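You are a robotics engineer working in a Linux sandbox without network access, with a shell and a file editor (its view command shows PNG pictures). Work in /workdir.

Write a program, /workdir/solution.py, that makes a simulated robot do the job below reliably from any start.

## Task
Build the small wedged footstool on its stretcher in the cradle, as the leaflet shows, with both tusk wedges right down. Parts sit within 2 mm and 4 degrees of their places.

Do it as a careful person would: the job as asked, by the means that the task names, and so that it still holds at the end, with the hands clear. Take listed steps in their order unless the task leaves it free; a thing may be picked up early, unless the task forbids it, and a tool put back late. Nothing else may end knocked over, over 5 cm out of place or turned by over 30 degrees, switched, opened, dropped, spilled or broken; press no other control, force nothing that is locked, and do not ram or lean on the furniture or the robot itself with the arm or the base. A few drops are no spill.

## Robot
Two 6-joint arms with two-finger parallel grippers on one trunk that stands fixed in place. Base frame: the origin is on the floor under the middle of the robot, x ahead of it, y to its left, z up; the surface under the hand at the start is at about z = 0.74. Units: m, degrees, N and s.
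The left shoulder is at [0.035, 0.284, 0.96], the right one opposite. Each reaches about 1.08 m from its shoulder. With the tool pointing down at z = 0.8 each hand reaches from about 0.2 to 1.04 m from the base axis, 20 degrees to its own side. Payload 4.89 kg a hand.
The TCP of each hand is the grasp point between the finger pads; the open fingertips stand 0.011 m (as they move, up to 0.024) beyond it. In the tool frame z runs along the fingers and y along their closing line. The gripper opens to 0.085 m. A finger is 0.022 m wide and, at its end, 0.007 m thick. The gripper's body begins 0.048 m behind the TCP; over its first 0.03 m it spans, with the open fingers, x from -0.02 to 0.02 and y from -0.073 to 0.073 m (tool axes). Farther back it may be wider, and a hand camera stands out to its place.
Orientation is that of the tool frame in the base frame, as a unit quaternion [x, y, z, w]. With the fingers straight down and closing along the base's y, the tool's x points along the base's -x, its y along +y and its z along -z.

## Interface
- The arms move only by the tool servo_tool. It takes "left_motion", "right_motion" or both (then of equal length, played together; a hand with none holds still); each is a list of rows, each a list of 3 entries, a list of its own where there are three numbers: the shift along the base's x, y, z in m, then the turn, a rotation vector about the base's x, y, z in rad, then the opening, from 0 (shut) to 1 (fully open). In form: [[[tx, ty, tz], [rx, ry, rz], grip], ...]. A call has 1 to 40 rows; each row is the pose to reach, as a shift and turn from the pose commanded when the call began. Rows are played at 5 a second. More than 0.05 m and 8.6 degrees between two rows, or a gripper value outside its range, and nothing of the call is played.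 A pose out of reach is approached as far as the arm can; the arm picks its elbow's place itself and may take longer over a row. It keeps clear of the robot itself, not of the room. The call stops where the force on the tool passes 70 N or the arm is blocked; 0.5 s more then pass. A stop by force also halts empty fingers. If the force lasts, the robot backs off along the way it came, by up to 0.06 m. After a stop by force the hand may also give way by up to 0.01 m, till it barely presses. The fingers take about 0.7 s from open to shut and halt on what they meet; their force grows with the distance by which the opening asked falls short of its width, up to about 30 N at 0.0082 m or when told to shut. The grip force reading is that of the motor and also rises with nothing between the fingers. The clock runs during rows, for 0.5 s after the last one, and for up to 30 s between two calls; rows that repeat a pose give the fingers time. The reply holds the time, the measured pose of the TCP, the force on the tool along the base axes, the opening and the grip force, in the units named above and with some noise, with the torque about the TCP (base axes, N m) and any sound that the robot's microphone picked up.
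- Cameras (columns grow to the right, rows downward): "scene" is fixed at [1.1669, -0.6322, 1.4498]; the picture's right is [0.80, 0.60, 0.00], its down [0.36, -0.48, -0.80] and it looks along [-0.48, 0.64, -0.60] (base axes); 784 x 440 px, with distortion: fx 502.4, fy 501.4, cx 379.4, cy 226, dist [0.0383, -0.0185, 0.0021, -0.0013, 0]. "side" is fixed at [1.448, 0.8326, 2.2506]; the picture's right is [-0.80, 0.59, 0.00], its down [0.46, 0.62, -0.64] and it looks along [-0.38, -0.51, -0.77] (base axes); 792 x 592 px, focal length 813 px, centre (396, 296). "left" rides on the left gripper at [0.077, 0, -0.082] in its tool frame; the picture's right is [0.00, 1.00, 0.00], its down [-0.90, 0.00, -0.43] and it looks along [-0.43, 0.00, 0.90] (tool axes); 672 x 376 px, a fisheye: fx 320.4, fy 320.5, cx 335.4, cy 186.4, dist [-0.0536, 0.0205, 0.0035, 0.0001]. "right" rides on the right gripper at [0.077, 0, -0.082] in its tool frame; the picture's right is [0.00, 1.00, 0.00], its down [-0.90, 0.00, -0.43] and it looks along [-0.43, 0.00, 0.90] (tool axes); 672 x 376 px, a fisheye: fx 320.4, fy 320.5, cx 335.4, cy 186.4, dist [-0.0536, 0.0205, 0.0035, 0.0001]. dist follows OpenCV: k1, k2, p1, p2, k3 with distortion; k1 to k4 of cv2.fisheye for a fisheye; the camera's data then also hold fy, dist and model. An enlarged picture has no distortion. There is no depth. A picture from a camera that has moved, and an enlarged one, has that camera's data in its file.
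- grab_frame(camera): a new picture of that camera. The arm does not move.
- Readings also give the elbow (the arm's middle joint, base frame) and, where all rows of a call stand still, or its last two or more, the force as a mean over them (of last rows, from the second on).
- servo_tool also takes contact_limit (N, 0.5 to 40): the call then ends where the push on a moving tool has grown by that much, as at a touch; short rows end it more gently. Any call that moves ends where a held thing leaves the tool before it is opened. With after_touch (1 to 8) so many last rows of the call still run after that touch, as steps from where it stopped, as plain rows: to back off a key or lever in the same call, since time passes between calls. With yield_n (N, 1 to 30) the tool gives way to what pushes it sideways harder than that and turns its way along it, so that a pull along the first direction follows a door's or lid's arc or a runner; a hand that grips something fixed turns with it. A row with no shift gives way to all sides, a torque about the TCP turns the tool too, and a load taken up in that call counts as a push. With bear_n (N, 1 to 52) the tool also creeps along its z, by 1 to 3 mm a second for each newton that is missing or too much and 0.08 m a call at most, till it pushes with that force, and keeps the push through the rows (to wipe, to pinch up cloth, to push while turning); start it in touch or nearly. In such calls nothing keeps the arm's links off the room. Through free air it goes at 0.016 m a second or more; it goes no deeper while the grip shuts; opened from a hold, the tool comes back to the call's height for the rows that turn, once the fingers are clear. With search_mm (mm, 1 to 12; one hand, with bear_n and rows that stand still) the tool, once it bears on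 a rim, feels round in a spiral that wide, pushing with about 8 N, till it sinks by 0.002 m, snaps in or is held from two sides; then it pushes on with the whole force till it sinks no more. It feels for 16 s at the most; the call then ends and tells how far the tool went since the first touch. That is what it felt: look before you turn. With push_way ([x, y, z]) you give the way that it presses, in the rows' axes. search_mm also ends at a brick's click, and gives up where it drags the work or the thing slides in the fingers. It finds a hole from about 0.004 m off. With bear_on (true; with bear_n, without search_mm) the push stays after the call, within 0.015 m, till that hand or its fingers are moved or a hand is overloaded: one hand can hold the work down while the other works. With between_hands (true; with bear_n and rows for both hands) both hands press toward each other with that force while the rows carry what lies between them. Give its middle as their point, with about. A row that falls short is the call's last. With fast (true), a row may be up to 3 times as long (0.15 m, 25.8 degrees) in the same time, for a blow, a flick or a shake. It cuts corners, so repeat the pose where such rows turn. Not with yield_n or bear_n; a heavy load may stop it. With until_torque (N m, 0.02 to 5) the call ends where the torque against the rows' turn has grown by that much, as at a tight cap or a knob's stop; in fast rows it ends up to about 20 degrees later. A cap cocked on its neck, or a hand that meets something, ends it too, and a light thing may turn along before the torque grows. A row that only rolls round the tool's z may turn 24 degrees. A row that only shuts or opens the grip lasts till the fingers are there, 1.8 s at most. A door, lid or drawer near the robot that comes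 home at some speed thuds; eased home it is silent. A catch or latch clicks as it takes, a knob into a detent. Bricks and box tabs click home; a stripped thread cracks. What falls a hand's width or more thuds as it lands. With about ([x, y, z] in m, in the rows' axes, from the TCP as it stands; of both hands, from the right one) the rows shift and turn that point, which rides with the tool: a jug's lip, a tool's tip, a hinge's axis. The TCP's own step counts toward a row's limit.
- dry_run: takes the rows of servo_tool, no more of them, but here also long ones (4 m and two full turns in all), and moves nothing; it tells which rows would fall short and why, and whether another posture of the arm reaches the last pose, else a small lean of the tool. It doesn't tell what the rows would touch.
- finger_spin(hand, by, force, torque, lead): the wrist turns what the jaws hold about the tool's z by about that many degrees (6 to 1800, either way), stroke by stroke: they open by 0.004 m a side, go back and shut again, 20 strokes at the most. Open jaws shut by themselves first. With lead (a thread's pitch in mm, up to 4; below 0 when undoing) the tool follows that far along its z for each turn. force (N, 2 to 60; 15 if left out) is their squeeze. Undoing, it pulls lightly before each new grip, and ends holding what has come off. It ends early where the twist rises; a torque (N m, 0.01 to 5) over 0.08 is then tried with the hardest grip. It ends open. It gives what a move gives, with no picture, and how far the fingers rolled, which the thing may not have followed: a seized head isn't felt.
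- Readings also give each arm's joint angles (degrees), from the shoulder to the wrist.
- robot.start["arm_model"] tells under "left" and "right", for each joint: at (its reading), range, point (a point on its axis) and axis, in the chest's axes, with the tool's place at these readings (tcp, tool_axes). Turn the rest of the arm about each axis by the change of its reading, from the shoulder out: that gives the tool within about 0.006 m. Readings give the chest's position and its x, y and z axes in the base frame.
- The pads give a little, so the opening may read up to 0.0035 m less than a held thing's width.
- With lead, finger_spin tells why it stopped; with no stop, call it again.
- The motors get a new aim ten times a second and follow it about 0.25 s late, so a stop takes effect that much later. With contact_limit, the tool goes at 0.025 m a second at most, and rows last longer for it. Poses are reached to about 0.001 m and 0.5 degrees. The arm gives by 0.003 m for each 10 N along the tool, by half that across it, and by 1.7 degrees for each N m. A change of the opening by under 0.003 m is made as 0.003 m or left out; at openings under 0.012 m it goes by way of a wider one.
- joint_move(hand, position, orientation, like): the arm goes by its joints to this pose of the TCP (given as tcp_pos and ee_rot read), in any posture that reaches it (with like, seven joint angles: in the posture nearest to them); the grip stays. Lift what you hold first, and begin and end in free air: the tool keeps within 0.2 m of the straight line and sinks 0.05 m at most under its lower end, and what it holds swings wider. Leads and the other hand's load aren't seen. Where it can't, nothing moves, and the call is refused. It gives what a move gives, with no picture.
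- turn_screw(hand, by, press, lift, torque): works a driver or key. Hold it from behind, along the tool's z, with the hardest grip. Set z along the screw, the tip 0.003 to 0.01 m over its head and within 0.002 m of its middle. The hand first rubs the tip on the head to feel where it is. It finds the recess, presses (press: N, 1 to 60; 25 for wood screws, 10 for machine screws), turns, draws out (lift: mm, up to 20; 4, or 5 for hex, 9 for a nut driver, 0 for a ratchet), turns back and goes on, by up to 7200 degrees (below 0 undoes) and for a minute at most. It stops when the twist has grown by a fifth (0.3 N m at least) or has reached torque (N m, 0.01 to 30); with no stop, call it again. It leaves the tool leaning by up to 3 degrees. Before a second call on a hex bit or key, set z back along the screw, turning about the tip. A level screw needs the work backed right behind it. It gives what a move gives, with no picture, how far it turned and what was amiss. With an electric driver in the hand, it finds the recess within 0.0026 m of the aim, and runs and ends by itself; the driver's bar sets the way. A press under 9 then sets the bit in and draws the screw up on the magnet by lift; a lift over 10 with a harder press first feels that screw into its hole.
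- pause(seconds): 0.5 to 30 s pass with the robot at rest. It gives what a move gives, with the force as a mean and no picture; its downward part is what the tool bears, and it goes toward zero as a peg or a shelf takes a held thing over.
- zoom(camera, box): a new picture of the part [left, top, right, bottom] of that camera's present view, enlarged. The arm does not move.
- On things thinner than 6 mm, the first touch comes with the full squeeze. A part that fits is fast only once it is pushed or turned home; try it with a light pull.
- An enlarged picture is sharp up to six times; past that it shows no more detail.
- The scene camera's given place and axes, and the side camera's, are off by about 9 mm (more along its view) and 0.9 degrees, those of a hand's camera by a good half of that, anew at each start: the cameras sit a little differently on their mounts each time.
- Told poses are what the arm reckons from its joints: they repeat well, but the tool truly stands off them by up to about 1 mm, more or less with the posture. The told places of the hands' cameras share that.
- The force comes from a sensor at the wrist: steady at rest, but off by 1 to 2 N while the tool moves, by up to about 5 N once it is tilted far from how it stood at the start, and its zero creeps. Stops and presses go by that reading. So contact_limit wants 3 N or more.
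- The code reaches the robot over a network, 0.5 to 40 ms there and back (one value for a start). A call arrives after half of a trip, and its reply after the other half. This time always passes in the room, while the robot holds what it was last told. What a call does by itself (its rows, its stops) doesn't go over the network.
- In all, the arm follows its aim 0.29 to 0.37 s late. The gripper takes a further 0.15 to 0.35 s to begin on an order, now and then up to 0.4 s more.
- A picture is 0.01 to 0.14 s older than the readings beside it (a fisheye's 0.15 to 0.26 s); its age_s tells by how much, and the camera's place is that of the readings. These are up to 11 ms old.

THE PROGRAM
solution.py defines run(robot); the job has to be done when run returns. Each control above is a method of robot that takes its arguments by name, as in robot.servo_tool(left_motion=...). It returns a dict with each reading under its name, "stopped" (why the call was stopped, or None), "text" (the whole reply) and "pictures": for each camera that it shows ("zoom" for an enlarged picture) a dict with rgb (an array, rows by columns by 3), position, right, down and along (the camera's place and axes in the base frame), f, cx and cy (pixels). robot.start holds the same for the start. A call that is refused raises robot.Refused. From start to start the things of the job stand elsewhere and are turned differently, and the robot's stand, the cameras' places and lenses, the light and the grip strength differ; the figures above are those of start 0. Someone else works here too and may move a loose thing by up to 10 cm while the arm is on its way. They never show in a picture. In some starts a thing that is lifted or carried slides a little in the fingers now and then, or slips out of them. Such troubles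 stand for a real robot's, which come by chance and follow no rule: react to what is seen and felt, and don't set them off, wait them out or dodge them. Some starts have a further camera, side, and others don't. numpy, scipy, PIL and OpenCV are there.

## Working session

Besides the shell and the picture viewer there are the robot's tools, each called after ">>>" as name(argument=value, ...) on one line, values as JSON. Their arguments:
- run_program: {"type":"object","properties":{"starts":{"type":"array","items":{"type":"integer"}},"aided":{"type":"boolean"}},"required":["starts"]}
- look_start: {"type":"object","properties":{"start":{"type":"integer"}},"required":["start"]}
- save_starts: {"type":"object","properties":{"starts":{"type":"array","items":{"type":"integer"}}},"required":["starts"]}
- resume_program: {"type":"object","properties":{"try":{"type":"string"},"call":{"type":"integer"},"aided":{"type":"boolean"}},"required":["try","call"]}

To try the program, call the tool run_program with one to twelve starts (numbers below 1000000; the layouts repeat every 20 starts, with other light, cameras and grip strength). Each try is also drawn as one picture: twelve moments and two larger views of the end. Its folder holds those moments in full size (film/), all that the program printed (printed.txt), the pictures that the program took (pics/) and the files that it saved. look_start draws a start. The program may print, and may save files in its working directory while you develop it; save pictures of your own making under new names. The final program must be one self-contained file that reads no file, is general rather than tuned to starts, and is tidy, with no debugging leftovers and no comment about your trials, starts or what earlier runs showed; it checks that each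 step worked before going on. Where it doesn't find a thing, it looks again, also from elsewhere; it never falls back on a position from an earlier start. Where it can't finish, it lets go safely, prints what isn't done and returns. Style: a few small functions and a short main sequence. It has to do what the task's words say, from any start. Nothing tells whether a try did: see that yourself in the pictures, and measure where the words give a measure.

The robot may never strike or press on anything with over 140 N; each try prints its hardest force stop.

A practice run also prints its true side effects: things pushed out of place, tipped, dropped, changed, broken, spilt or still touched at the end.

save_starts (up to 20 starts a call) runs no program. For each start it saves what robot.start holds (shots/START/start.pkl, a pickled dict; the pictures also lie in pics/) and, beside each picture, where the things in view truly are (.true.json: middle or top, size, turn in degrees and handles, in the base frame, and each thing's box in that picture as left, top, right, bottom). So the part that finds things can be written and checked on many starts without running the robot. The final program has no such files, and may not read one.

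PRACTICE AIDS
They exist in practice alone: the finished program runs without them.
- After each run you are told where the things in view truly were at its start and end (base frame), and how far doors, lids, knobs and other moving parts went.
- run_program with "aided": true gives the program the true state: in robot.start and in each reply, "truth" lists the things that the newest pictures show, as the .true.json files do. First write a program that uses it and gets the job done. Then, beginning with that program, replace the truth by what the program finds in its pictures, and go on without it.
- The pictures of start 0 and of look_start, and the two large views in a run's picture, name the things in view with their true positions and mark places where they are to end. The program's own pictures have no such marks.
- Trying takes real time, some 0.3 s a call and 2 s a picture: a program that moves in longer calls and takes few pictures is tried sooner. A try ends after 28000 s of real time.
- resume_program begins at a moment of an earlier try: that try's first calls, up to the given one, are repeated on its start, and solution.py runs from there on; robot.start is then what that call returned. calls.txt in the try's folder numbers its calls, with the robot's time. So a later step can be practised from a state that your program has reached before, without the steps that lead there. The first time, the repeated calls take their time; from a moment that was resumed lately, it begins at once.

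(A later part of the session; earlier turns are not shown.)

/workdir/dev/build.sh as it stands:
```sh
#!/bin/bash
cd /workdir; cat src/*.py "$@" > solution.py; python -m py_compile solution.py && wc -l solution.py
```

```bash
cd /workdir && cat src/70_handle*
```

```text
# ---------------------------------------------------------------- handling

Goal = namedtuple('Goal', 'base offset cost drop slant', defaults=(0, 0, 0))
Plan = namedtuple('Plan', 'cost part arm grasp goal')
STAND_OFF = shift(z=-60)
IN_HAND, SLIPPED = leeway(6, 0.3, 6, 0.5, 6, 0.5), leeway(14, 0.3, 14, 0.5, 12, 0.5)
FINGERS_DOWN = shift(z=fingertip(0)) @ turn(x=180)
STAGE = 18


class Planner:
    """Chooses arm and grasp for taking a part to a goal: a pose on a base, above which it may be let go by
    the goal's drop (mm)."""

    def __init__(self, shop, part):
        self.shop, self.part = shop, part
        self.holds = list(product(shop.arms, GRASPS[part.shape]))
        self.tight, self.roomy = shop.relief(1, but=part), shop.relief(6, but=part)

    def costs(self, at, drop=0, wanted=None):
        """What each arm and grasp costs with the part at this pose; infinite where it can't be held so."""
        costs = np.full(len(self.holds), np.inf)
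        for arm in self.shop.arms:
            chosen = np.array([i for i, hold in enumerate(self.holds) if hold[0] is arm
                               and (wanted is None or wanted[i]) and (at @ hold[1].at)[2, 2] < -0.45], int)
            tools = at @ np.reshape([self.holds[i][1].at for i in chosen], (-1, 4, 4))
            reached = self.shop.allows(arm, tools) & self.shop.allows(arm, tools @ STAND_OFF)
            for i, tool, strain in zip(chosen[reached], tools[reached], arm.posture(tools[reached])[1]):
                grasp = self.holds[i][1]
                short = self.shortfall(tool, grasp.width) / MM
                if short <= drop:
                    costs[i] = grasp.cost / 2 + 60 * (1 + tool[2, 2]) + 30 * strain + 2 * short
        return costs

    def shortfall(self, tool, width):
        """How far above this pose the hand has to stay when it comes, shuts on this width, opens and leaves."""
        shut, opened = (hand_shape(round(width) + slack).cloud for slack in (0, SLACK))
        return max(self.tight.lift(tool[None], np.vstack([shut, opened]))[0],
                   self.roomy.lift(np.array([tool, tool @ STAND_OFF]), opened[opened[:, 2] < -0.04]).max())

    def cheapest(self, start, goals):
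        """The cheapest plan for going straight to one of the goals, given the costs at the start."""
        plans = []
        for goal in goals:
            at = goal.base.at @ goal.offset
            distance, angle = apart(self.part.at, at)
            costs = start + self.costs(at, goal.drop, np.isfinite(start)) + goal.cost + distance / 20 + angle / 10
            costs += RNG.uniform(0, 4 * min(self.shop.mishaps, 5), len(costs))
            plans += [Plan(cost, self.part, *hold, goal) for cost, hold in zip(costs, self.holds) if cost < np.inf]
        for plan in sorted(plans, key=lambda plan: plan.cost)[:20]:
            tools = (at @ plan.grasp.at for at in (self.part.at, plan.goal.base.at @ plan.goal.offset))
            if self.carrying(plan.arm, plan.grasp, *tools):
                return plan
        return None

    def carrying(self, arm, grasp, start, target):
        """A low path for the hand with the part in it, ending just above the target, and with room below the part
        if the arm's reach allows."""
        held = apply(inv(grasp.at), self.part.shape.cloud)
        clouds = (np.vstack([hand_shape(round(grasp.width)).cloud, held, held - room * MM * target[2, :3]])
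                  for room in (10, 0))
        return first(route(self.shop, arm, start, target, cloud, self.roomy, 8) for cloud in clouds)

    def resting_places(self):
        """Some poses in which the part rests on free stretches of the jig, mostly in the open beyond the tenons."""
        jig, shape, crowded = self.shop.jig.at, self.part.shape, self.shop.relief(12, but=self.part)
        grid = list(product(range(-110, 111, 20), range(-360, 361, 20)))
        spots = np.array([shift(x, y) for x, y in grid])
        remoteness = [apart(jig @ shift(x, y), self.part.at)[0] / 4 + np.hypot(x, abs(y) - 210) for x, y in grid]
        for side, yaw in product(RESTS[shape], range(0, 360, 45)):
            order = np.argsort(remoteness + RNG.uniform(0, 600, len(spots)))
            offsets = spots[order] @ shape.resting(turn(z=yaw) @ side)
            free = crowded.lift(jig @ shift(z=13) @ offsets, shape.edges) == 0
            free &= (np.abs(apply(offsets, shape.corners)[..., :2]) < [0.185, 0.44]).all((1, 2))
            yield from offsets[free][:5]

    def plan(self, goals):
        """The next move toward one of the goals: straight there, or to where the part can be taken anew, and in
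        as many ways as may be."""
        start = self.costs(self.part.at)
        direct = self.cheapest(start, goals)
        if direct or np.isinf(start).all():
            return direct
        final = np.min([self.costs(goal.base.at @ goal.offset, goal.drop) + goal.cost for goal in goals], axis=0)
        stops = []
        for offset in self.resting_places():
            at = self.shop.jig.at @ offset
            if np.isfinite(self.costs(at, 0, np.isfinite(start))).any():
                chances = np.exp(-(self.costs(at, 0, np.isfinite(final)) + final) / 20)
                stops.append(Goal(self.shop.jig, offset, -20 * np.log(chances.sum() + 1e-20)))
        return self.cheapest(start, stops)

    def has_room(self, poses, cloud, margin):
        """Whether a cloud at these poses keeps so far (mm) from the other things; it may pass under them."""
        points = np.vstack(apply(np.array(poses), cloud))
        return all(body.depth(points) < -margin * MM for body in self.shop.standing(but=self.part))

    def ways_out(self):
        """The level shifts, each in stages, for which the part has room; first those to where it can be taken and
        lies most open."""
        ways = [np.array([pose(turn(z=yaw)[:3, 0] * stage * MM) for stage in range(0, length + 1, 10)])
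                for yaw in range(0, 360, 15) for length in (30, 60, 100)]
        edges = self.part.shape.edges
        ways = [way for way in ways if self.has_room(shift(z=2) @ way[1:] @ self.part.at, edges, -1.5)]
        ends = np.reshape([way[-1] @ self.part.at for way in ways], (-1, 4, 4))
        hindrance = sum(self.shop.relief(margin, but=self.part).lift(ends, edges) for margin in (15, 30, 45, 60))
        hindrance += 10 * np.maximum(np.abs((inv(self.shop.jig.at) @ ends)[:, :2, 3]) - [0.125, 0.38], 0).sum(1)
        hindrance += [at[0, 3] / 2 + 3 * np.isinf(self.costs(at)).all() + RNG.uniform(0, 0.05) for at in ends]
        return [ways[i] for i in np.argsort(hindrance)]

    def pinches(self):
        """Grasps, set askew at random, that still get a fair bite of the part; the squarest and deepest first."""
        at, shape, found = self.part.at, self.part.shape, []
        ground = apply(at, shape.corners)[:, 2].min() + 2 * MM
        for grasp in (grasp for grasp in GRASPS[shape] if (at @ grasp.at)[2, 2] < -0.3):
            tip = shift(z=fingertip(grasp.width))
            corners = np.vstack([hand_shape(round(grasp.width) + slack).corners for slack in (0, WIDE_SLACK)])
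            tools = scattered(at @ grasp.at @ tip, leeway(4, 1.5, 0, 17, 17, 20), 150) @ inv(tip)
            tools[:, 2, 3] += np.maximum(ground - apply(tools, corners)[..., 2].min(1), 0)
            for tool in tools[tools[:, 2, 2] < -0.45]:
                x, y, z = apply(inv(tool @ tip) @ at, shape.cloud).T / MM
                bite = min(np.max(-z[(np.abs(x) < 7) & (side * y > 0.3 * grasp.width)], initial=0) for side in (1, -1))
                askew = np.degrees(np.arccos(tool[:3, 1] @ (at @ grasp.at)[:3, 1]))
                if bite > 3 and askew < 40:
                    found.append(Grasp(inv(at) @ tool, grasp.width, askew + 30 * tool[2, 2] - 3 * min(bite, 8)))
        return sorted(found, key=lambda pinch: pinch.cost)

    def passes(self, arm, tools, gap):
        """Whether the hand, opened so far, has room at these poses and to come and go along its fingers."""
        hand, poses = hand_shape(gap).cloud, np.vstack([tools @ shift(z=-back) for back in (0, 15, 35, 60)])
        return (self.has_room(tools, hand[::9], 1) and not self.roomy.lift(tools @ STAND_OFF, hand).any()
                and self.has_room(poses, hand, 1) and self.has_room(poses, hand[hand[:, 2] < -0.04], 5)
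                and self.shop.allows(arm, poses).all())

    def hauls(self):
        """Arms, with openings and paths, that can draw the part along the ground toward the open."""
        pinches, ways = self.pinches(), self.ways_out()
        for choice, pinch, arm in product((ways[:6], ways[6:20]), pinches, self.shop.nearest_arms(self.part)):
            gap, tool = round(pinch.width) + WIDE_SLACK, self.part.at @ pinch.at
            if self.passes(arm, tool[None], gap) and self.part.depth(apply(tool, hand_shape(gap).cloud)) < -MM:
                yield from ((arm, gap, way @ tool) for way in choice if self.passes(arm, way @ tool, gap))


RESTS = {END: [turn(), turn(y=90), turn(y=-90)], SEAT: [turn(), turn(x=180)], STRETCHER: SIDES_UP[:4],
         WEDGE: [turn(x=85), turn(x=-85), turn(y=80), turn(y=-90)]}


def glance(shop, arms, shape, *poses):
    """Pictures, from where these hands are, that take in the shape at these poses."""
    return [shop.view(arm, *ball_round(np.vstack(apply(np.array(poses), shape.corners)), 20)) for arm in arms]


def shut_on(arm, part, tool):
    """Goes in along the fingers and shuts them. They first feel a little deeper, so that they don't scrape on what
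    is under the part."""
    arm.move(tool @ shift(z=-45), tool @ shift(z=1.5), speed=25, touch=5)
    if apart(arm.tool, tool)[0] > 3:
        arm.move(tool @ STAND_OFF, speed=40)
        raise Mishap(f'the fingers met something before they were round the {part.name}')
    arm.move(arm.tool @ shift(z=-1.5))
    arm.grip(0)


def take(shop, arm, part, grasp):
    """Takes hold of the part, once a last look has shown it to be still there."""
    travel(shop, arm, part.at @ grasp.at @ STAND_OFF)
    if best_fit(glance(shop, [arm], part.shape, part.at), part, shop.bodies, [part.at], STILL / 3) < SEEN:
        raise Mishap(f'the {part.name} has moved')
    arm.grip(grasp.width + SLACK)
    shut_on(arm, part, part.at @ grasp.at)
    if abs(arm.gap - grasp.width + 1) > 3:
        arm.grip(arm.gap + SLACK)
        raise Mishap(f'the fingers did not shut squarely on the {part.name}')
    held = inv(arm.tool) @ part.at
    part.at, part.holder = nudged(held, step_between(held, inv(grasp.at)) * [0, 1, 0, 1, 0, 1]), arm


def release(arm, part):
    """Opens the hand a little and draws it back."""
    part.at, part.holder = arm.tool @ part.at, None
    arm.grip(arm.gap + SLACK)
    arm.move(arm.tool @ shift(z=-40), speed=50)


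def sight(shop, views, part):
    """Notes how the part lies in the hand; which way round a wedge is may show only now that its blade is bare."""
    confirmed = track(views, part, shop.bodies, IN_HAND)
    if confirmed < SURE + 0.05:
        confirmed = track(views, part, shop.bodies, SLIPPED)
    if confirmed < SEEN:
        raise Mishap(f'the {part.name} is not in the hand as it should be')
    held = part.at
    if part.shape is WEDGE and best_fit(views, part, shop.bodies, [held @ turn(z=180)], IN_HAND / 3) < confirmed + 0.1:
        part.at = held


def aim(shop, arm, part, goal):
    """Sights the held part, and tells where the same pictures show its goal. It takes two to range a wedge."""
    cameras = shop.arms if part.shape is WEDGE else [arm]
    views = glance(shop, cameras, part.shape, arm.tool @ part.at, goal.base.at @ goal.offset)
    sight(shop, views, part)
    before = goal.base.at
    fit(views, {part: IN_HAND / 3, goal.base: leeway(0.5, 0.5, 0.2, 0.01, 0.01, 0.1)}, shop.bodies)
    seen, goal.base.at = goal.base.at, before
    return seen @ goal.offset


def carry(shop, planner, arm, part, place):
    """Takes the held part to just above the place, by feel and in stages, with a look at it after each stage or
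    touch; tells if it got there."""
    touches = 0
    for _ in range(20):
        path = planner.carrying(arm, Grasp(inv(part.at), arm.gap, 0), arm.tool, place @ inv(part.at))
        if not path or touches > 4:
            break
        if arm.move(*path[:STAGE], speed=45, touch=4):
            touches += 1
        elif len(path) <= STAGE:
            return True
        sight(shop, glance(shop, [arm], part.shape, arm.tool @ part.at), part)
    return False


def set_down(shop, planner, arm, part, goal):
    """Lowers the held part onto its goal by feel, a little to one side if it lands too high; tells if it is down."""
    for attempt in range(6):
        if not carry(shop, planner, arm, part, goal.base.at @ goal.offset):
            break
        place = scattered(aim(shop, arm, part, goal), leeway(1, 1, 0, 0, 0, 0) * attempt / 3, 1)[0]
        target, rise = place @ inv(part.at), Z + place[:3, 0] * goal.slant
        above = pose(rise * (arm.tool[2, 3] - target[2, 3])) @ target
        target = pose(rise * min(planner.shortfall(target, arm.gap), goal.drop * MM)) @ target
        arm.move(above, above, shift(z=0 if goal.drop else -6) @ target, speed=12, touch=6 + attempt)
        if arm.tool[2, 3] - target[2, 3] < 5 * MM:
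            return True
    return False


def drag(shop, planner, part):
    """Draws a part that lies under or too near something to be lifted toward the open."""
    haul = first(planner.hauls())
    if not haul:
        raise Mishap(f'the {part.name} cannot be reached where it lies')
    arm, gap, tools = haul
    arm.grip(gap)
    travel(shop, arm, tools[0] @ STAND_OFF)
    shut_on(arm, part, tools[0])
    start = arm.tool
    with suppress(Mishap):
        arm.move(*shift(z=1.5) @ tools @ inv(tools[0]) @ start, speed=20, touch=10)
    drawn = arm.tool @ inv(start) @ part.at
    arm.grip(gap)
    arm.move(arm.tool @ STAND_OFF, speed=40)
    seek(shop, part, drawn, part.at)


def detour(shop, part, place):
    """Poses by which the part keeps low and over open ground on its way to a tenon: an end turns abreast of its
    place, and a wedge comes from beyond the tenon, round the near side of the stool if need be."""
    (x, here), (_, there) = (inv(shop.jig.at) @ np.array([part.at, place]))[:, :2, 3] / MM
    side, corners = np.sign(there), []
    if apart(place, shop.stretcher.at)[0] < 155 and apart(place, part.at)[0] > 80:
        if part.shape is END:
            corners = [(at, x, there + 5 * side) for at in (part.at, place)]
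        elif part.shape is WEDGE and here * there < 0:
            corners = [(part.at, -125, y * side) for y in (-165, 165)]
        elif part.shape is WEDGE:
            corners = [(part.at, -40, 180 * side)]
    poses = [shop.jig.at @ shift(*spot) @ part.shape.resting(inv(shop.jig.at) @ at) for at, *spot in corners]
    return [at for at in poses if shop.relief(0, but=part).lift(at[None], part.shape.edges)[0] < 2 * MM]


def bring(shop, parts, goals):
    """Makes the next move that takes one of the parts toward one of the goals; puts it back if it won't go."""
    for arm in shop.arms:
        travel(shop, arm, arm.rest)
    planners = {part: Planner(shop, part) for part in parts}
    plans = [plan for plan in (planner.plan(goals) for planner in planners.values()) if plan]
    if not plans:
        return drag(shop, planners[parts[0]], parts[0])
    _, part, arm, grasp, goal = min(plans, key=lambda plan: plan.cost)
    if goal.base is shop.stretcher:
        inspect(shop, arm, shop.mounted(but=shop.wedges), 2)
    inspect(shop, arm, [part], 2)
    planner, origin = Planner(shop, part), Goal(shop.jig, inv(shop.jig.at) @ part.at)
    corners = detour(shop, part, goal.base.at @ goal.offset)
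    take(shop, arm, part, grasp)
    for corner in corners:
        carry(shop, planner, arm, part, corner)
    if not set_down(shop, planner, arm, part, goal):
        set_down(shop, planner, arm, part, origin)
        raise Mishap(f'the {part.name} does not go to its place')
    release(arm, part)
    part.at = goal.base.at @ goal.offset
    inspect(shop, arm, shop.mounted(but=set(shop.wedges) - {part}) if goal.base is shop.stretcher else [part])
```

```bash
cd /workdir && cat src/80_job*; cat dev/drop.py dev/lg.sh dev/br.sh dev/around.sh
```

```text
# ---------------------------------------------------------------- the job

MOST_MISHAPS, MOST_STEPS = 20, 20
SITTING = {END: [2.2, 3, 3, 3.5], WEDGE: [3, 3, 1.8, 4], SEAT: [3, 3, 1.8, 3.5]}


def misfit(part, place):
    """How far the part is from this pose: along the pose's axes (mm), and turned (degrees)."""
    at = part.shape.like(part.at, place)
    return np.r_[np.abs((inv(place) @ at)[:3, 3]) / MM, apart(place, at)[1]]


def sits(part, place):
    return (misfit(part, place) < SITTING[part.shape]).all()


def drift(shop):
    """How far (mm) the stretcher has slid to the left in its cradle."""
    return (inv(shop.jig.at @ CRADLE) @ shop.stretcher.at)[0, 3] / MM


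def back_stretcher(shop, arm, tenon):
    """Sets shut fingertips where this tenon's tip belongs, so that the stretcher can't slide that way."""
    cradle = shop.jig.at @ CRADLE
    tip, fingers = cradle @ tenon @ shift(128, 0, -5), turn(y=12) @ shift(11, 0, -3) @ FINGERS_DOWN
    arm.grip(0)
    travel(shop, arm, tip @ shift(8 + apart(cradle, shop.stretcher.at)[0]) @ fingers)
    arm.move(tip @ fingers, speed=15, touch=12)
    if (inv(cradle @ tenon) @ shop.stretcher.at)[0, 3] > MM:
        with riding(shop.mounted(but=[shop.stretcher]), shop.stretcher):
            shop.stretcher.at = cradle


def centre(shop, side):
    """Pushes a stool that has slid to this side back to the middle of the cradle."""
    arm = shop.arms[side]
    travel(shop, shop.other(arm), shop.other(arm).rest)
    back_stretcher(shop, arm, TENONS[side])
    arm.move(arm.tool @ shift(x=12), speed=25)
    inspect(shop, arm, shop.mounted(but=shop.wedges))


def slide_on(shop, end, side):
    """Slides an end that stands before its tenon up to the shoulder, while the other hand backs the stretcher."""
    arm, helper = shop.arms[side], shop.arms[1 - side]
    inspect(shop, arm, [end, shop.stretcher], 2)
    end.at = END.like(end.at, shop.stretcher.at @ TENONS[side])
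    above_shoulder = grasps((0, 0, 45), X, -Z, 18, [15], [0], 0)
    take(shop, arm, end, min(above_shoulder, key=lambda grasp: (end.at @ grasp.at)[0, 0]))
    back_stretcher(shop, helper, TENONS[1 - side])
    height = (arm.tool @ end.at)[2, 3] + 0.8 * MM
    for attempt in range(5):
        axis = aim(shop, arm, end, Goal(shop.stretcher, HOMES[END][side])) @ shift(y=RNG.normal() * attempt / 3)
        start, home = (axis @ pose(X * (inv(axis) @ at)[0, 3]) @ turn(y=0.6)
                       for at in (arm.tool @ end.at, shop.jig.at @ CRADLE @ HOMES[END][side] @ shift(-2.5)))
        start[2, 3] = home[2, 3] = height
        arm.move(start @ inv(end.at), speed=15, touch=9)
        arm.move(home @ inv(end.at), speed=12, touch=9 + 3 * attempt)
        if apart(arm.tool @ end.at, home)[0] < 7:
            break
        arm.move(start @ inv(end.at), speed=25, touch=9)
    end.at, shop.stretcher.at = end.at @ shift(2), shop.jig.at @ CRADLE
    release(arm, end)
    helper.move(helper.tool @ shift(x=8), speed=25)
    inspect(shop, arm, shop.mounted(but=shop.wedges))


def drive_wedge(shop, wedge, side):
    """Presses a wedge that is in its slot right down, with shut fingers; if it won't go, looks whether it is
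    the wrong way round."""
    arm, home = shop.arms[side], shop.stretcher.at @ HOMES[WEDGE][side]
    top = home @ shift(5, 0, 33.5) @ FINGERS_DOWN
    travel(shop, shop.other(arm), shop.other(arm).rest)
    arm.grip(0)
    travel(shop, arm, shift(z=misfit(wedge, home)[2] + 10) @ top)
    down = arm.move(shift(z=-7) @ top, speed=10, touch=10) and arm.tool[2, 3] - top[2, 3] < 2 * MM
    if down:
        wedge.at = home
    arm.move(shift(z=15) @ arm.tool, speed=40)
    inspect(shop, arm, shop.mounted(but=set(shop.wedges) - {wedge}))
    if down and sits(wedge, shop.stretcher.at @ HOMES[WEDGE][side]):
        shop.driven.add(wedge)
    else:
        seek(shop, wedge, wedge.at @ turn(z=180))


def end_goals(shop, sides):
    """Where an end is stood before it is slid on: in line with a free tenon, just off its tip."""
    return [Goal(shop.jig, CRADLE @ shift(np.clip(drift(shop), -30, 30)) @ HOMES[END][side] @ shift(63) @ symmetry)
            for side in sides for symmetry in END.symmetries]


def wedge_goals(shop, sides):
    """The free slots and, for a wedge that has to be taken anew, the holder's free pockets."""
    pockets = [pocket @ turn(z=yaw) for pocket in RACKS[WEDGE] for yaw in (0, 180)
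               if all(apart(wedge.at, shop.jig.at @ pocket)[0] > 20 for wedge in shop.wedges)]
    return ([Goal(shop.stretcher, HOMES[WEDGE][side] @ shift(1, 0, 1), 0, 36, 0.055) for side in sides]
            + [Goal(shop.jig, pocket @ shift(z=1), 150, 20, 0.055) for pocket in pockets])


def pair_step(shop, parts, started, goals, finish):
    """The next step for a pair of like parts; one that is within the started misfit of a home only wants finishing."""
    homes = [shop.stretcher.at @ home for home in HOMES[parts[0].shape]]
    sides = {part: side for part in parts for side in (0, 1) if (misfit(part, homes[side]) < started).all()}
    loose = [part for part in parts if part not in sides]
    stray = [part for part in loose if all(misfit(part, shop.jig.at @ rack).max() > 15 for rack in RACKS[part.shape])]
    unfinished = [part for part, side in sides.items()
                  if not sits(part, homes[side]) or part in shop.wedges and part not in shop.driven]
    if unfinished and not stray:
        part = max(unfinished, key=lambda part: misfit(part, homes[sides[part]]).max())
        return partial(finish, shop, part, sides[part])
    return loose and partial(bring, shop, stray or loose, goals(shop, {0, 1} - set(sides.values())))


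def single_step(shop, part, base, offset):
    return partial(bring, shop, [part], [Goal(base, offset @ symmetry) for symmetry in part.shape.symmetries])


def open_steps(shop):
    """What is still to be done, in the leaflet's order, each with the call that does it next."""
    cradled = (misfit(shop.stretcher, shop.jig.at @ CRADLE) < [30, 3, 10, 12]).all()
    seated = sits(shop.seat, shop.stretcher.at @ HOMES[SEAT][0])
    steps = {'the stretcher': not cradled and single_step(shop, shop.stretcher, shop.jig, CRADLE),
             'the ends': pair_step(shop, shop.ends, [90, 8, 4, 8], end_goals, slide_on),
             'the wedges': pair_step(shop, shop.wedges, [8, 4, 38, 20], wedge_goals, drive_wedge),
             'the seat': not seated and single_step(shop, shop.seat, shop.stretcher, HOMES[SEAT][0]),
             'the centring': abs(drift(shop)) > 1.5 and partial(centre, shop, int(drift(shop) > 0))}
    return {name: step for name, step in steps.items() if step}


def next_step(shop):
    """The first of the open steps; but a seat that is in the way of earlier ones goes back to its rack."""
    steps = open_steps(shop)
    if set(steps) - {'the seat', 'the centring'} and apart(shop.seat.at, shop.stretcher.at)[0] < 260:
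        return single_step(shop, shop.seat, shop.jig, RACKS[SEAT][0])
    return next(iter(steps.values()), None)


def stand_clear(shop):
    """Sets down whatever is held, and takes both hands up and away."""
    for part in shop.parts:
        arm = part.holder
        if arm and arm.gap > 5:
            arm.move(shift(z=-200) @ arm.tool, speed=20, touch=4)
            release(arm, part)
        elif arm:
            part.at, part.holder = arm.tool @ part.at, None
            arm.move(shift(z=60) @ arm.tool, speed=40)
    for arm in shop.arms:
        travel(shop, arm, arm.rest)
        arm.grip(85)


def build(shop):
    """Takes stock, and does step after step, each checked by a look, till none is left."""
    stand_clear(shop)
    survey(shop)
    for _ in range(MOST_STEPS):
        step = next_step(shop)
        if not step:
            return stand_clear(shop)
        step()
    raise Mishap('the work makes no headway')


def run(robot):
    shop = Shop(robot)
    while shop.mishaps < MOST_MISHAPS:
        try:
            build(shop)
            return print('The footstool is built.')
        except (Mishap, robot.Refused) as mishap:
            print(f'Mishap: {mishap}')
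            shop.mishaps += 1
    with suppress(Mishap, robot.Refused):
        stand_clear(shop)
    print('Not done:', ', '.join(open_steps(shop)) or 'the last check')
# ---- dev: lets go of a part in mid-carry, to practise recovery
DROP_KINDS=['seat','seat','wedge','wedge','wedge','wedge','end']
_carry=carry
def carry(shop,planner,arm,part,place):
    if 'drop' not in DEV:
        r=np.random.default_rng(int(DEV['robot'].start['pictures']['scene']['rgb'].sum()))
        k=r.choice(DROP_KINDS); DEV['drop']=[k,r.integers({'seat':1,'end':2,'wedge':5}[k]),r.uniform(0.3,0.95)]; DEV['seen']=0
    k,n,f=DEV['drop']
    if part.name==k and apart(arm.tool@part.at,place)[0]>75:
        DEV['seen']+=1
        if DEV['seen']==n+1:
            path=planner.carrying(arm,Grasp(inv(part.at),arm.gap,0),arm.tool,place@inv(part.at))
            arm.move(*path[:int(len(path)*f)+1],speed=45,touch=7)
            print('DROP',k,n,'%.2f'%f,show(inv(shop.jig.at)@arm.tool@part.at)[:3].round())
            arm.grip(arm.gap+8); arm.grip(0)
            if arm.gap<5: raise Mishap('the held thing left the tool')
            sight(shop, glance(shop, [arm], part.shape, arm.tool @ part.at), part)
    return _carry(shop,planner,arm,part,place)
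#!/bin/bash
grep -v "ZOOM" $1/log.txt | awk '!/^    [0-9]/ || / [0-9]+ [0-9]+ \[/ || /stopped|sound/' | sed 's/; the commanded pose.*//; s/the force on the tool changed by as much as was asked/TOUCH/; s/  */ /g' | cut -c1-${2:-170}
#!/bin/bash
# brief log
grep "^> take\|^> drag\|^> centre\|^> set_down\|^!!\|^> seek\|^< search\|^> slide\|^> drive\|False\|thud" $1/log.txt | sed 's/; the commanded pose.*//; s/  */ /g; s/\. / /g; s/-0 /0 /g' | cut -c1-${2:-110}
#!/bin/bash
# around.sh RUN k before after
n=$(grep -n "!!" $1/log.txt | sed -n "$2p" | cut -d: -f1); sed -n "$((n-$3)),$((n+$4))p" $1/log.txt | sed 's/; the commanded pose.*//; s/stops so far[^N]*N//; s/the force on the tool changed by as much as was asked/TOUCH/; s/  */ /g' | cut -c1-170
```

```bash
cd /workdir && cat dev/rec.py dev/trace.py dev/mem.py; dev/br.sh runs/025_start100 | head -40; ls runs/025_start100; tail -3 runs/025_start100/calls.txt | cut -c1-200
```

```text
# ---- dev recorder
import pickle, time
np.set_printoptions(precision=2,suppress=True,linewidth=200)
LOG=open('log.txt','w')
def log(*a): print(*a,file=LOG,flush=True)
def show(at): return np.r_[at[:3,3]/MM,turn_of(at)]
def things(r):
    t=r.get('truth'); return (t['things'] if isinstance(t,dict) else t) or []
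class Recorder:
    def __init__(s,robot):
        s.r=robot; s.start=robot.start; s.Refused=robot.Refused; s.f=open('zooms.pkl','wb'); s.n=0; s.last=robot.start; s.tag=''; s.truth=things(robot.start)
    def __getattr__(s,name):
        def call(**kw):
            r=getattr(s.r,name)(**kw); s.last={**s.last,**r}
            if things(r): s.truth=things(r)
            if name=='zoom':
                pickle.dump(dict({k:v for k,v in s.last.items() if k!='pictures'},camera=kw['camera'],tag=s.tag),s.f); s.f.flush()
                log(s.last['time_s'],'ZOOM',s.n,kw['camera'],s.tag,'f',r['pictures']['zoom']['f']); s.n+=1
            if name=='servo_tool':
                a='left' if 'left_motion' in kw else 'right'
                extra=[l for l in r['text'].split('\n') if not l.startswith(('left','right','chest','time'))]
                log('   ',r['time_s'],a,len(kw[a+'_motion']),kw.get('contact_limit',''),np.array(r[a+'_tcp_pos'])/MM,'F',r[a+'_wrist_force'],'gap',r[a+'_finger_gap'],r[a+'_grip_force'],*extra)
            return r
        return call
# ---- dev tracing
import functools, traceback
G=globals(); DEV={}
def fmt(a):
    if isinstance(a,(Body,Arm)): return a.name
    if isinstance(a,Grasp): return 'grasp(%s w%g c%.0f)'%(show(a.at).round(),a.width,a.cost)
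    if isinstance(a,Goal): return 'goal(%s %s)'%(a.base.name,show(a.offset).round())
    if isinstance(a,Plan): return 'plan(%.0f %s)'%(a.cost,' '.join(map(fmt,a[1:])))
    if isinstance(a,list): return '['+' '.join(filter(None,map(fmt,a[:3])))+']' if a and isinstance(a[0],Body) else ''
    if isinstance(a,(bool,int,float,np.bool_,np.floating)): return '%.2f'%a if isinstance(a,(float,np.floating)) else str(a)
    return ''
def true_of(b,at):
    c=[o for o in DEV['robot'].truth if b.name in o['name'] and ('jig' in o['name'])==(b.name=='jig')]
    if not c: return ''
    o=min(c,key=lambda o:np.linalg.norm(at[:3,3]-o['centre'])); return 'err %s true %s yaw %s tilt %s'%(((at[:3,3]-o['centre'])/MM).round(1),o['centre'],o['yaw'],o['tilt'])
def traced(name):
    f=G[name]
    def g(*a,**k):
        log('>',name,*filter(None,map(fmt,a))); t=time.process_time()
        if name in('overview','survey','inspect','seek','take','carry','aim'): DEV['robot'].tag=name
        r=f(*a,**k)
        if name=='overview': DEV['robot'].tag='survey'
        if fmt(r): log('<',name,fmt(r),'%.1fs'%(time.process_time()-t))
        return r
    G[name]=g
for n in 'overview survey seek search inspect take release carry aim set_down drag centre bring slide_on press drive_wedge stand_clear'.split():
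    if n in G: traced(n)
_best_fit=best_fit
def best_fit(views,body,scene,guesses,play):
    b=body.at; r=_best_fit(views,body,scene,guesses,play); at=body.placed(views[-1])
    log('    fit',body.name,'held' if body.holder else '',len(guesses),'sup %.2f'%r,'moved',np.r_[step_between(b,body.at)[:3]/MM,np.degrees(step_between(b,body.at)[3:])].round(1),true_of(body,at)); return r
_next_step=next_step
def next_step(shop):
    s=_next_step(shop); DEV['shop']=shop
    F=shop.stretcher.at
    log('== STEP','t',DEV['robot'].last['time_s'],'str',show(inv(shop.jig.at@CRADLE)@F).round(1))
    for p in shop.parts[1:]:
        if apart(p.at,F)[0]<160:
            side=int(p is not shop.seat and (inv(F)@p.at)[0,3]>0); H=F@HOMES[p.shape][side]
            log('      ',p.name,side,show(inv(H)@p.shape.like(p.at,H)).round(1))
    pickle.dump(dict(n=DEV['robot'].n,at=[b.at for b in [shop.jig,shop.leaflet]+shop.parts],err=[a.mount_error for a in shop.arms]),DEV['states']); DEV['states'].flush()
    return s
_print=print
def print(*a,**k):
    _print(*a,**k)
    if 'file' not in k: _print('!!',*a,file=LOG,flush=True)
_run=run
def run(robot):
    DEV['robot']=r=Recorder(robot); DEV['states']=open('states.pkl','wb')
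    _run(r); print('time',r.last['time_s'],'pictures',r.n,'cpu %.0f'%time.process_time())
# ---- dev: starts with the memory of a finished stool
_init=Shop.__init__
def _init2(s,robot):
    _init(s,robot); s.stretcher.at=CRADLE@shift(-10); F=s.stretcher.at
    for i in (0,1): s.ends[i].at=F@HOMES[END][i]; s.wedges[i].at=F@HOMES[WEDGE][i]
    s.seat.at=F@HOMES[SEAT][0]; s.driven=set(s.wedges)
    s.jig.at=pose([0.81,0.07,0.752])
    for b in s.bodies[1:]: b.at=s.jig.at@b.at
Shop.__init__=_init2
> take right end grasp([ 0 0 45 127 127 0.] w18 c0)
> set_down right end goal(jig [ -20 -147 74 0 0 90.])
> slide_on end 0
> take right end grasp([ 0 0 54 127 -127 0.] w18 c12)
> take left end grasp([ 0 0 45 -127 127 0.] w18 c0)
> set_down left end goal(jig [-20 147 74 0 0 -90.])
> slide_on end 1
> take left end grasp([ 0 0 54 127 127 0.] w18 c0)
> take right wedge grasp([ 8 0 41 179 0 -16.] w16 c2)
!! Mishap: stopped in row 7 (right hand): the held thing left the tool
< search True 4.5s
> seek wedge
< search True 2.0s
> take right wedge grasp([ 8 0 41 179 0 -16.] w16 c2)
> set_down right wedge goal(stretcher [104 0 2 0 0 0.])
> drive_wedge wedge 1
> take right wedge grasp([ 8 0 41 179 0 -16.] w16 c2)
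> set_down right wedge goal(stretcher [-104 0 2 0 0 180.])
!! Mishap: stopped in row 12 (right hand): the held thing left the tool
< search True 4.8s
> seek wedge
< search True 2.6s
!! Mishap: the wedge cannot be reached where it lies
!! Mishap: the wedge cannot be reached where it lies
!! Mishap: the wedge cannot be reached where it lies
> seek wedge
< search True 2.0s
> seek wedge
< search True 2.1s
> seek wedge
< search True 2.1s
> seek wedge
< search True 2.0s
> seek wedge
< search True 2.0s
!! Mishap: the wedge cannot be reached where it lies
!! Mishap: the wedge cannot be reached where it lies
!! Mishap: the wedge cannot be reached where it lies
!! Mishap: the wedge cannot be reached where it lies
!! Mishap: the wedge cannot be reached where it lies
calls.txt
film
film.png
log.txt
pics
printed.txt
solution.py
states.pkl
zooms.pkl
656 1893.6 s zoom
657 1898.8 s servo_tool
658 1901.5 s servo_tool
```

```bash
cd /workdir && dev/around.sh runs/025_start100 2 3 14; awk '$2>755 && $2<800' runs/025_start100/calls.txt; dev/build.sh dev/rec.py dev/trace.py; awk 'length>120' src/*.py
```

```text
 fit wedge held 4 sup 0.76 moved [ 0.2 0.3 -0.6 0.8 -0.3 -0.7] 
 fit wedge held 1 sup 0.63 moved [ -0.9 0. 0.7 -30. 1.4 -177.5] 
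 763.6 right 20 4 [ 724.9 -187. 858.5] F [0.2, -0.1, 0.4] gap 0.0 28.2 stopped in row 12 (right hand): the held thing left the tool
!! Mishap: stopped in row 12 (right hand): the held thing left the tool
> stand_clear
 766.3 right 10 [ 725.3 -187.5 918.3] F [0.0, -0.6, 0.4] gap 0.0 27.6
 770.4 right 17 [ 530.1 -419.6 1099.7] F [0.1, -0.3, 1.0] gap 0.0 27.8
 772.7 right 3 [ 530.2 -419.5 1099.7] F [0.2, -0.1, 0.6] gap 0.0848 0.0
> survey
> overview
 775.0 right 8 [ 692.9 -245.7 1130.2] F [0.2, -0.5, 0.6] gap 0.0848 0.0
775.0 ZOOM 87 right overview f 287.2
 777.0 right 6 [ 773.8 -287.6 1129.9] F [0.0, -0.5, 0.4] gap 0.0848 0.1
777.0 ZOOM 88 right overview f 287.2
 779.5 right 9 [ 530.3 -419.7 1100. ] F [0.2, -0.1, 0.6] gap 0.0848 0.0
 781.8 left 8 [ 698.6 283. 1129.6] F [-0.1, 0.2, -0.3] gap 0.0852 0.0
781.8 ZOOM 89 left overview f 287.2
 783.8 left 6 [ 754.4 271.9 1130.4] F [-0.6, 0.3, -0.2] gap 0.0852 0.1
296 755.8 s servo_tool
297 760.5 s servo_tool
298 760.5 s zoom
299 763.6 s servo_tool
300 766.3 s servo_tool
301 770.4 s servo_tool
302 772.7 s servo_tool
303 775.0 s servo_tool
304 775.0 s zoom
305 777.0 s servo_tool
306 777.0 s zoom
307 779.5 s servo_tool
308 781.8 s servo_tool
309 781.8 s zoom
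310 783.8 s servo_tool
311 783.8 s zoom
312 786.4 s servo_tool
313 792.2 s servo_tool
314 792.2 s zoom
315 797.4 s servo_tool
316 797.4 s zoom
1476 solution.py
```

>>> resume_program(try="025_start100", call=302, aided=true)

```text
start 100: the program ran to its end; ended at 1525 s after 280 calls; force stops 0; side effects: none; picture: runs/026_start100/film.png
truly, at the start (base frame, m): stool end middle [0.68, -0.295, 0.826], turned 90.0 degrees; stool end middle [0.655, 0.26, 0.826], turned -180.0 degrees; tusk wedge middle [0.84, -0.32, 0.788], turned 90.0 degrees; tusk wedge middle [0.84, -0.26, 0.788], turned 90.0 degrees; stool seat middle [0.805, 0.265, 0.772], turned 90.0 degrees; stool stretcher middle [0.74, -0.03, 0.828], turned 90.0 degrees; footstool leaflet middle [0.475, -0.025, 0.873], turned 91.0 degrees
truly, at the end (base frame, m): stool end middle [0.74, -0.114, 0.826], turned 90.0 degrees; stool end middle [0.74, 0.055, 0.826], turned 90.0 degrees; tusk wedge middle [0.74, -0.133, 0.829], turned -91.0 degrees; tusk wedge middle [0.741, 0.074, 0.829], turned 90.0 degrees; stool seat middle [0.74, -0.03, 0.89], turned 90.0 degrees
The footstool is built.
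time 1525.2 pictures 88 cpu 112
```

```bash
cd /workdir && dev/br.sh runs/026_start100; n=$(grep -n "^> drag" runs/026_start100/log.txt | head -1 | cut -d: -f1); sed -n "$((n-8)),$((n+40))p" runs/026_start100/log.txt | cut -c1-200
```

```text
< search True 6.1s
> seek end
< search True 2.7s
< search True 5.8s
> seek end
< search True 2.7s
< search True 4.6s
> seek wedge
< search True 2.1s
< search True 8.6s
> seek wedge
< search True 2.2s
< search True 5.5s
> seek stretcher
< search True 2.7s
> drag wedge
> seek wedge
< search True 2.1s
> take right wedge grasp([ 0 18 24 69 -69 69.] w18.7 c50)
> set_down right wedge goal(jig [ -50 -200 7 85 0 0.])
> take right wedge grasp([ 0 15 38 101 101 -42.] w18.7 c32)
> set_down right wedge goal(jig [ 80 -230 38 0 0 90.])
> drive_wedge wedge 1
> take right wedge grasp([ 8 0 41 179 0 -16.] w16 c2)
> set_down right wedge goal(stretcher [-104 0 2 0 0 180.])
> drive_wedge wedge 0
> take left seat grasp([ 0 40 7 0 180 0.] w43 c0)
> set_down left seat goal(stretcher [ 0 0 62 0 0 0.])
!! The footstool is built.
!! time 1525.2 pictures 88 cpu 112
    fit stretcher  9 sup 0.64 moved [  -0.1    0.2   -0.1   -1.1 -180.     0. ] 
< search True 2.7s
== STEP t 1008.8 str [ 0.4  0.1  0.4 -0.  -0.  -0.4]
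       end 0 [ 0.1  0.2 -0.  -0.  -0.  -0.1]
       end 1 [0.4 0.2 0.4 0.  0.  0.3]
       wedge 1 [-0.1 -0.5 -0.   0.   0.   0.9]
       wedge 0 [ 24.5 -26.1 -71.1  84.  -15.4 -18.2]
> bring [wedge]
> drag wedge
    1018.0 right 3  [ 529.8 -420.  1100.2] F [0.2, -0.8, 1.2] gap 0.0808 0.1
    1022.4 right 18  [ 701.8 -183.4  827.1] F [0.3, -0.1, 2.2] gap 0.0808 0.0
    1026.1 right 15 5 [ 708.2 -157.8  771.8] F [0.2, -0.2, 2.5] gap 0.0808 0.1
    1027.4 right 3  [ 707.9 -158.6  772.8] F [0.5, -0.3, 2.3] gap 0.0808 0.0
    1029.7 right 3  [ 707.7 -159.   773.4] F [0.6, 0.2, 2.4] gap 0.068 38.7
    1034.8 right 22 10 [ 658.2 -208.   774.7] F [0.6, 0.1, 2.1] gap 0.068 39.0
    1037.7 right 11 10 [ 637.5 -229.5  774.5] F [1.0, 0.4, 2.9] gap 0.068 39.1
    1039.4 right 3  [ 637.5 -229.5  774.5] F [0.9, 0.2, 2.7] gap 0.0816 0.2
    1042.1 right 10  [ 630.8 -254.4  828.1] F [0.6, 0.2, 1.8] gap 0.0816 0.1
> seek wedge
    1045.8 right 14  [ 635.2 -461.1 1042.4] F [1.0, -0.1, 1.5] gap 0.0816 0.1
    1047.8 right 3  [ 635.2 -461.  1042.4] F [0.6, -0.2, 1.5] gap 0.0852 0.1
1047.8 ZOOM 27 right seek f 1578.3
    1051.4 right 14  [ 408.  -270.4 1041.6] F [-0.2, -0.9, 1.2] gap 0.0852 0.0
1051.4 ZOOM 28 right seek f 1566.8
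    1056.6 right 22  [ 615.6 -180.  1041.8] F [0.1, -0.6, 2.1] gap 0.0852 0.1
    1058.7 right 7  [ 654.8 -162.7 1041.9] F [0.4, 0.3, 2.0] gap 0.0852 0.1
1058.7 ZOOM 29 right seek f 1284.5
    1063.9 right 22  [ 530.2 -419.9 1100.2] F [0.3, -0.6, 1.5] gap 0.0852 0.1
    1065.2 right 3  [ 530.4 -419.7 1100.1] F [0.1, -0.4, 1.3] gap 0.0852 0.0
> search wedge
    fit wedge  14 sup 0.71 moved [-3.6  1.6 -0.9 -0.1  0.1  1.5] err [ 0.8 -0.1 -0.3] true [0.639, -0.225, 0.759] yaw -111.0 tilt 85
< search True 2.1s
== STEP t 1065.2 str [ 0.4  0.1  0.4 -0.  -0.  -0.4]
       end 0 [ 0.1  0.2 -0.  -0.  -0.  -0.1]
       end 1 [0.4 0.2 0.4 0.  0.  0.3]
       wedge 1 [-0.1 -0.5 -0.   0.   0.   0.9]
> bring [wedge]
> inspect right [wedge] 2
    1075.1 right 12  [ 591.6 -259.8 1041.2] F [0.7, -0.6, 1.1] gap 0.0852 0.1
1075.1 ZOOM 30 right inspect f 1788.5
    1080.3 right 22  [ 482.1   42.2 1048.8] F [0.1, -0.9, 1.0] gap 0.0852 0.0
    1082.0 right 5  [ 471.8   71.5 1041.9] F [0.2, -0.6, 1.3] gap 0.0852 0.0
1082.0 ZOOM 31 right inspect f 1792.8
    fit wedge  4 sup 0.71 moved [-0.1 -0.2 -0.  -0.5  0.1  0. ] err [ 0.7 -0.3 -0.3] true [0.639, -0.225, 0.759] yaw -111.0 tilt 85
> take right wedge grasp([ -0.  18.  24.  69. -69.  69.] w18.7 c50)
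    1087.0 right 18  [ 623.4 -219.7  837.9] F [0.7, -0.6, 1.7] gap 0.0852 0.2
1087.0 ZOOM 32 right take f 1031.0
    fit wedge  1 sup 0.72 moved [ 0.   0.1  0.  -0.  -0.   0. ] err [ 0.7 -0.2 -0.3] true [0.639, -0.225, 0.759] yaw -111.0 tilt 85
    1089.3 right 3  [ 623.4 -219.7  838. ] F [0.7, -0.5, 1.7] gap 0.0292 0.0
```

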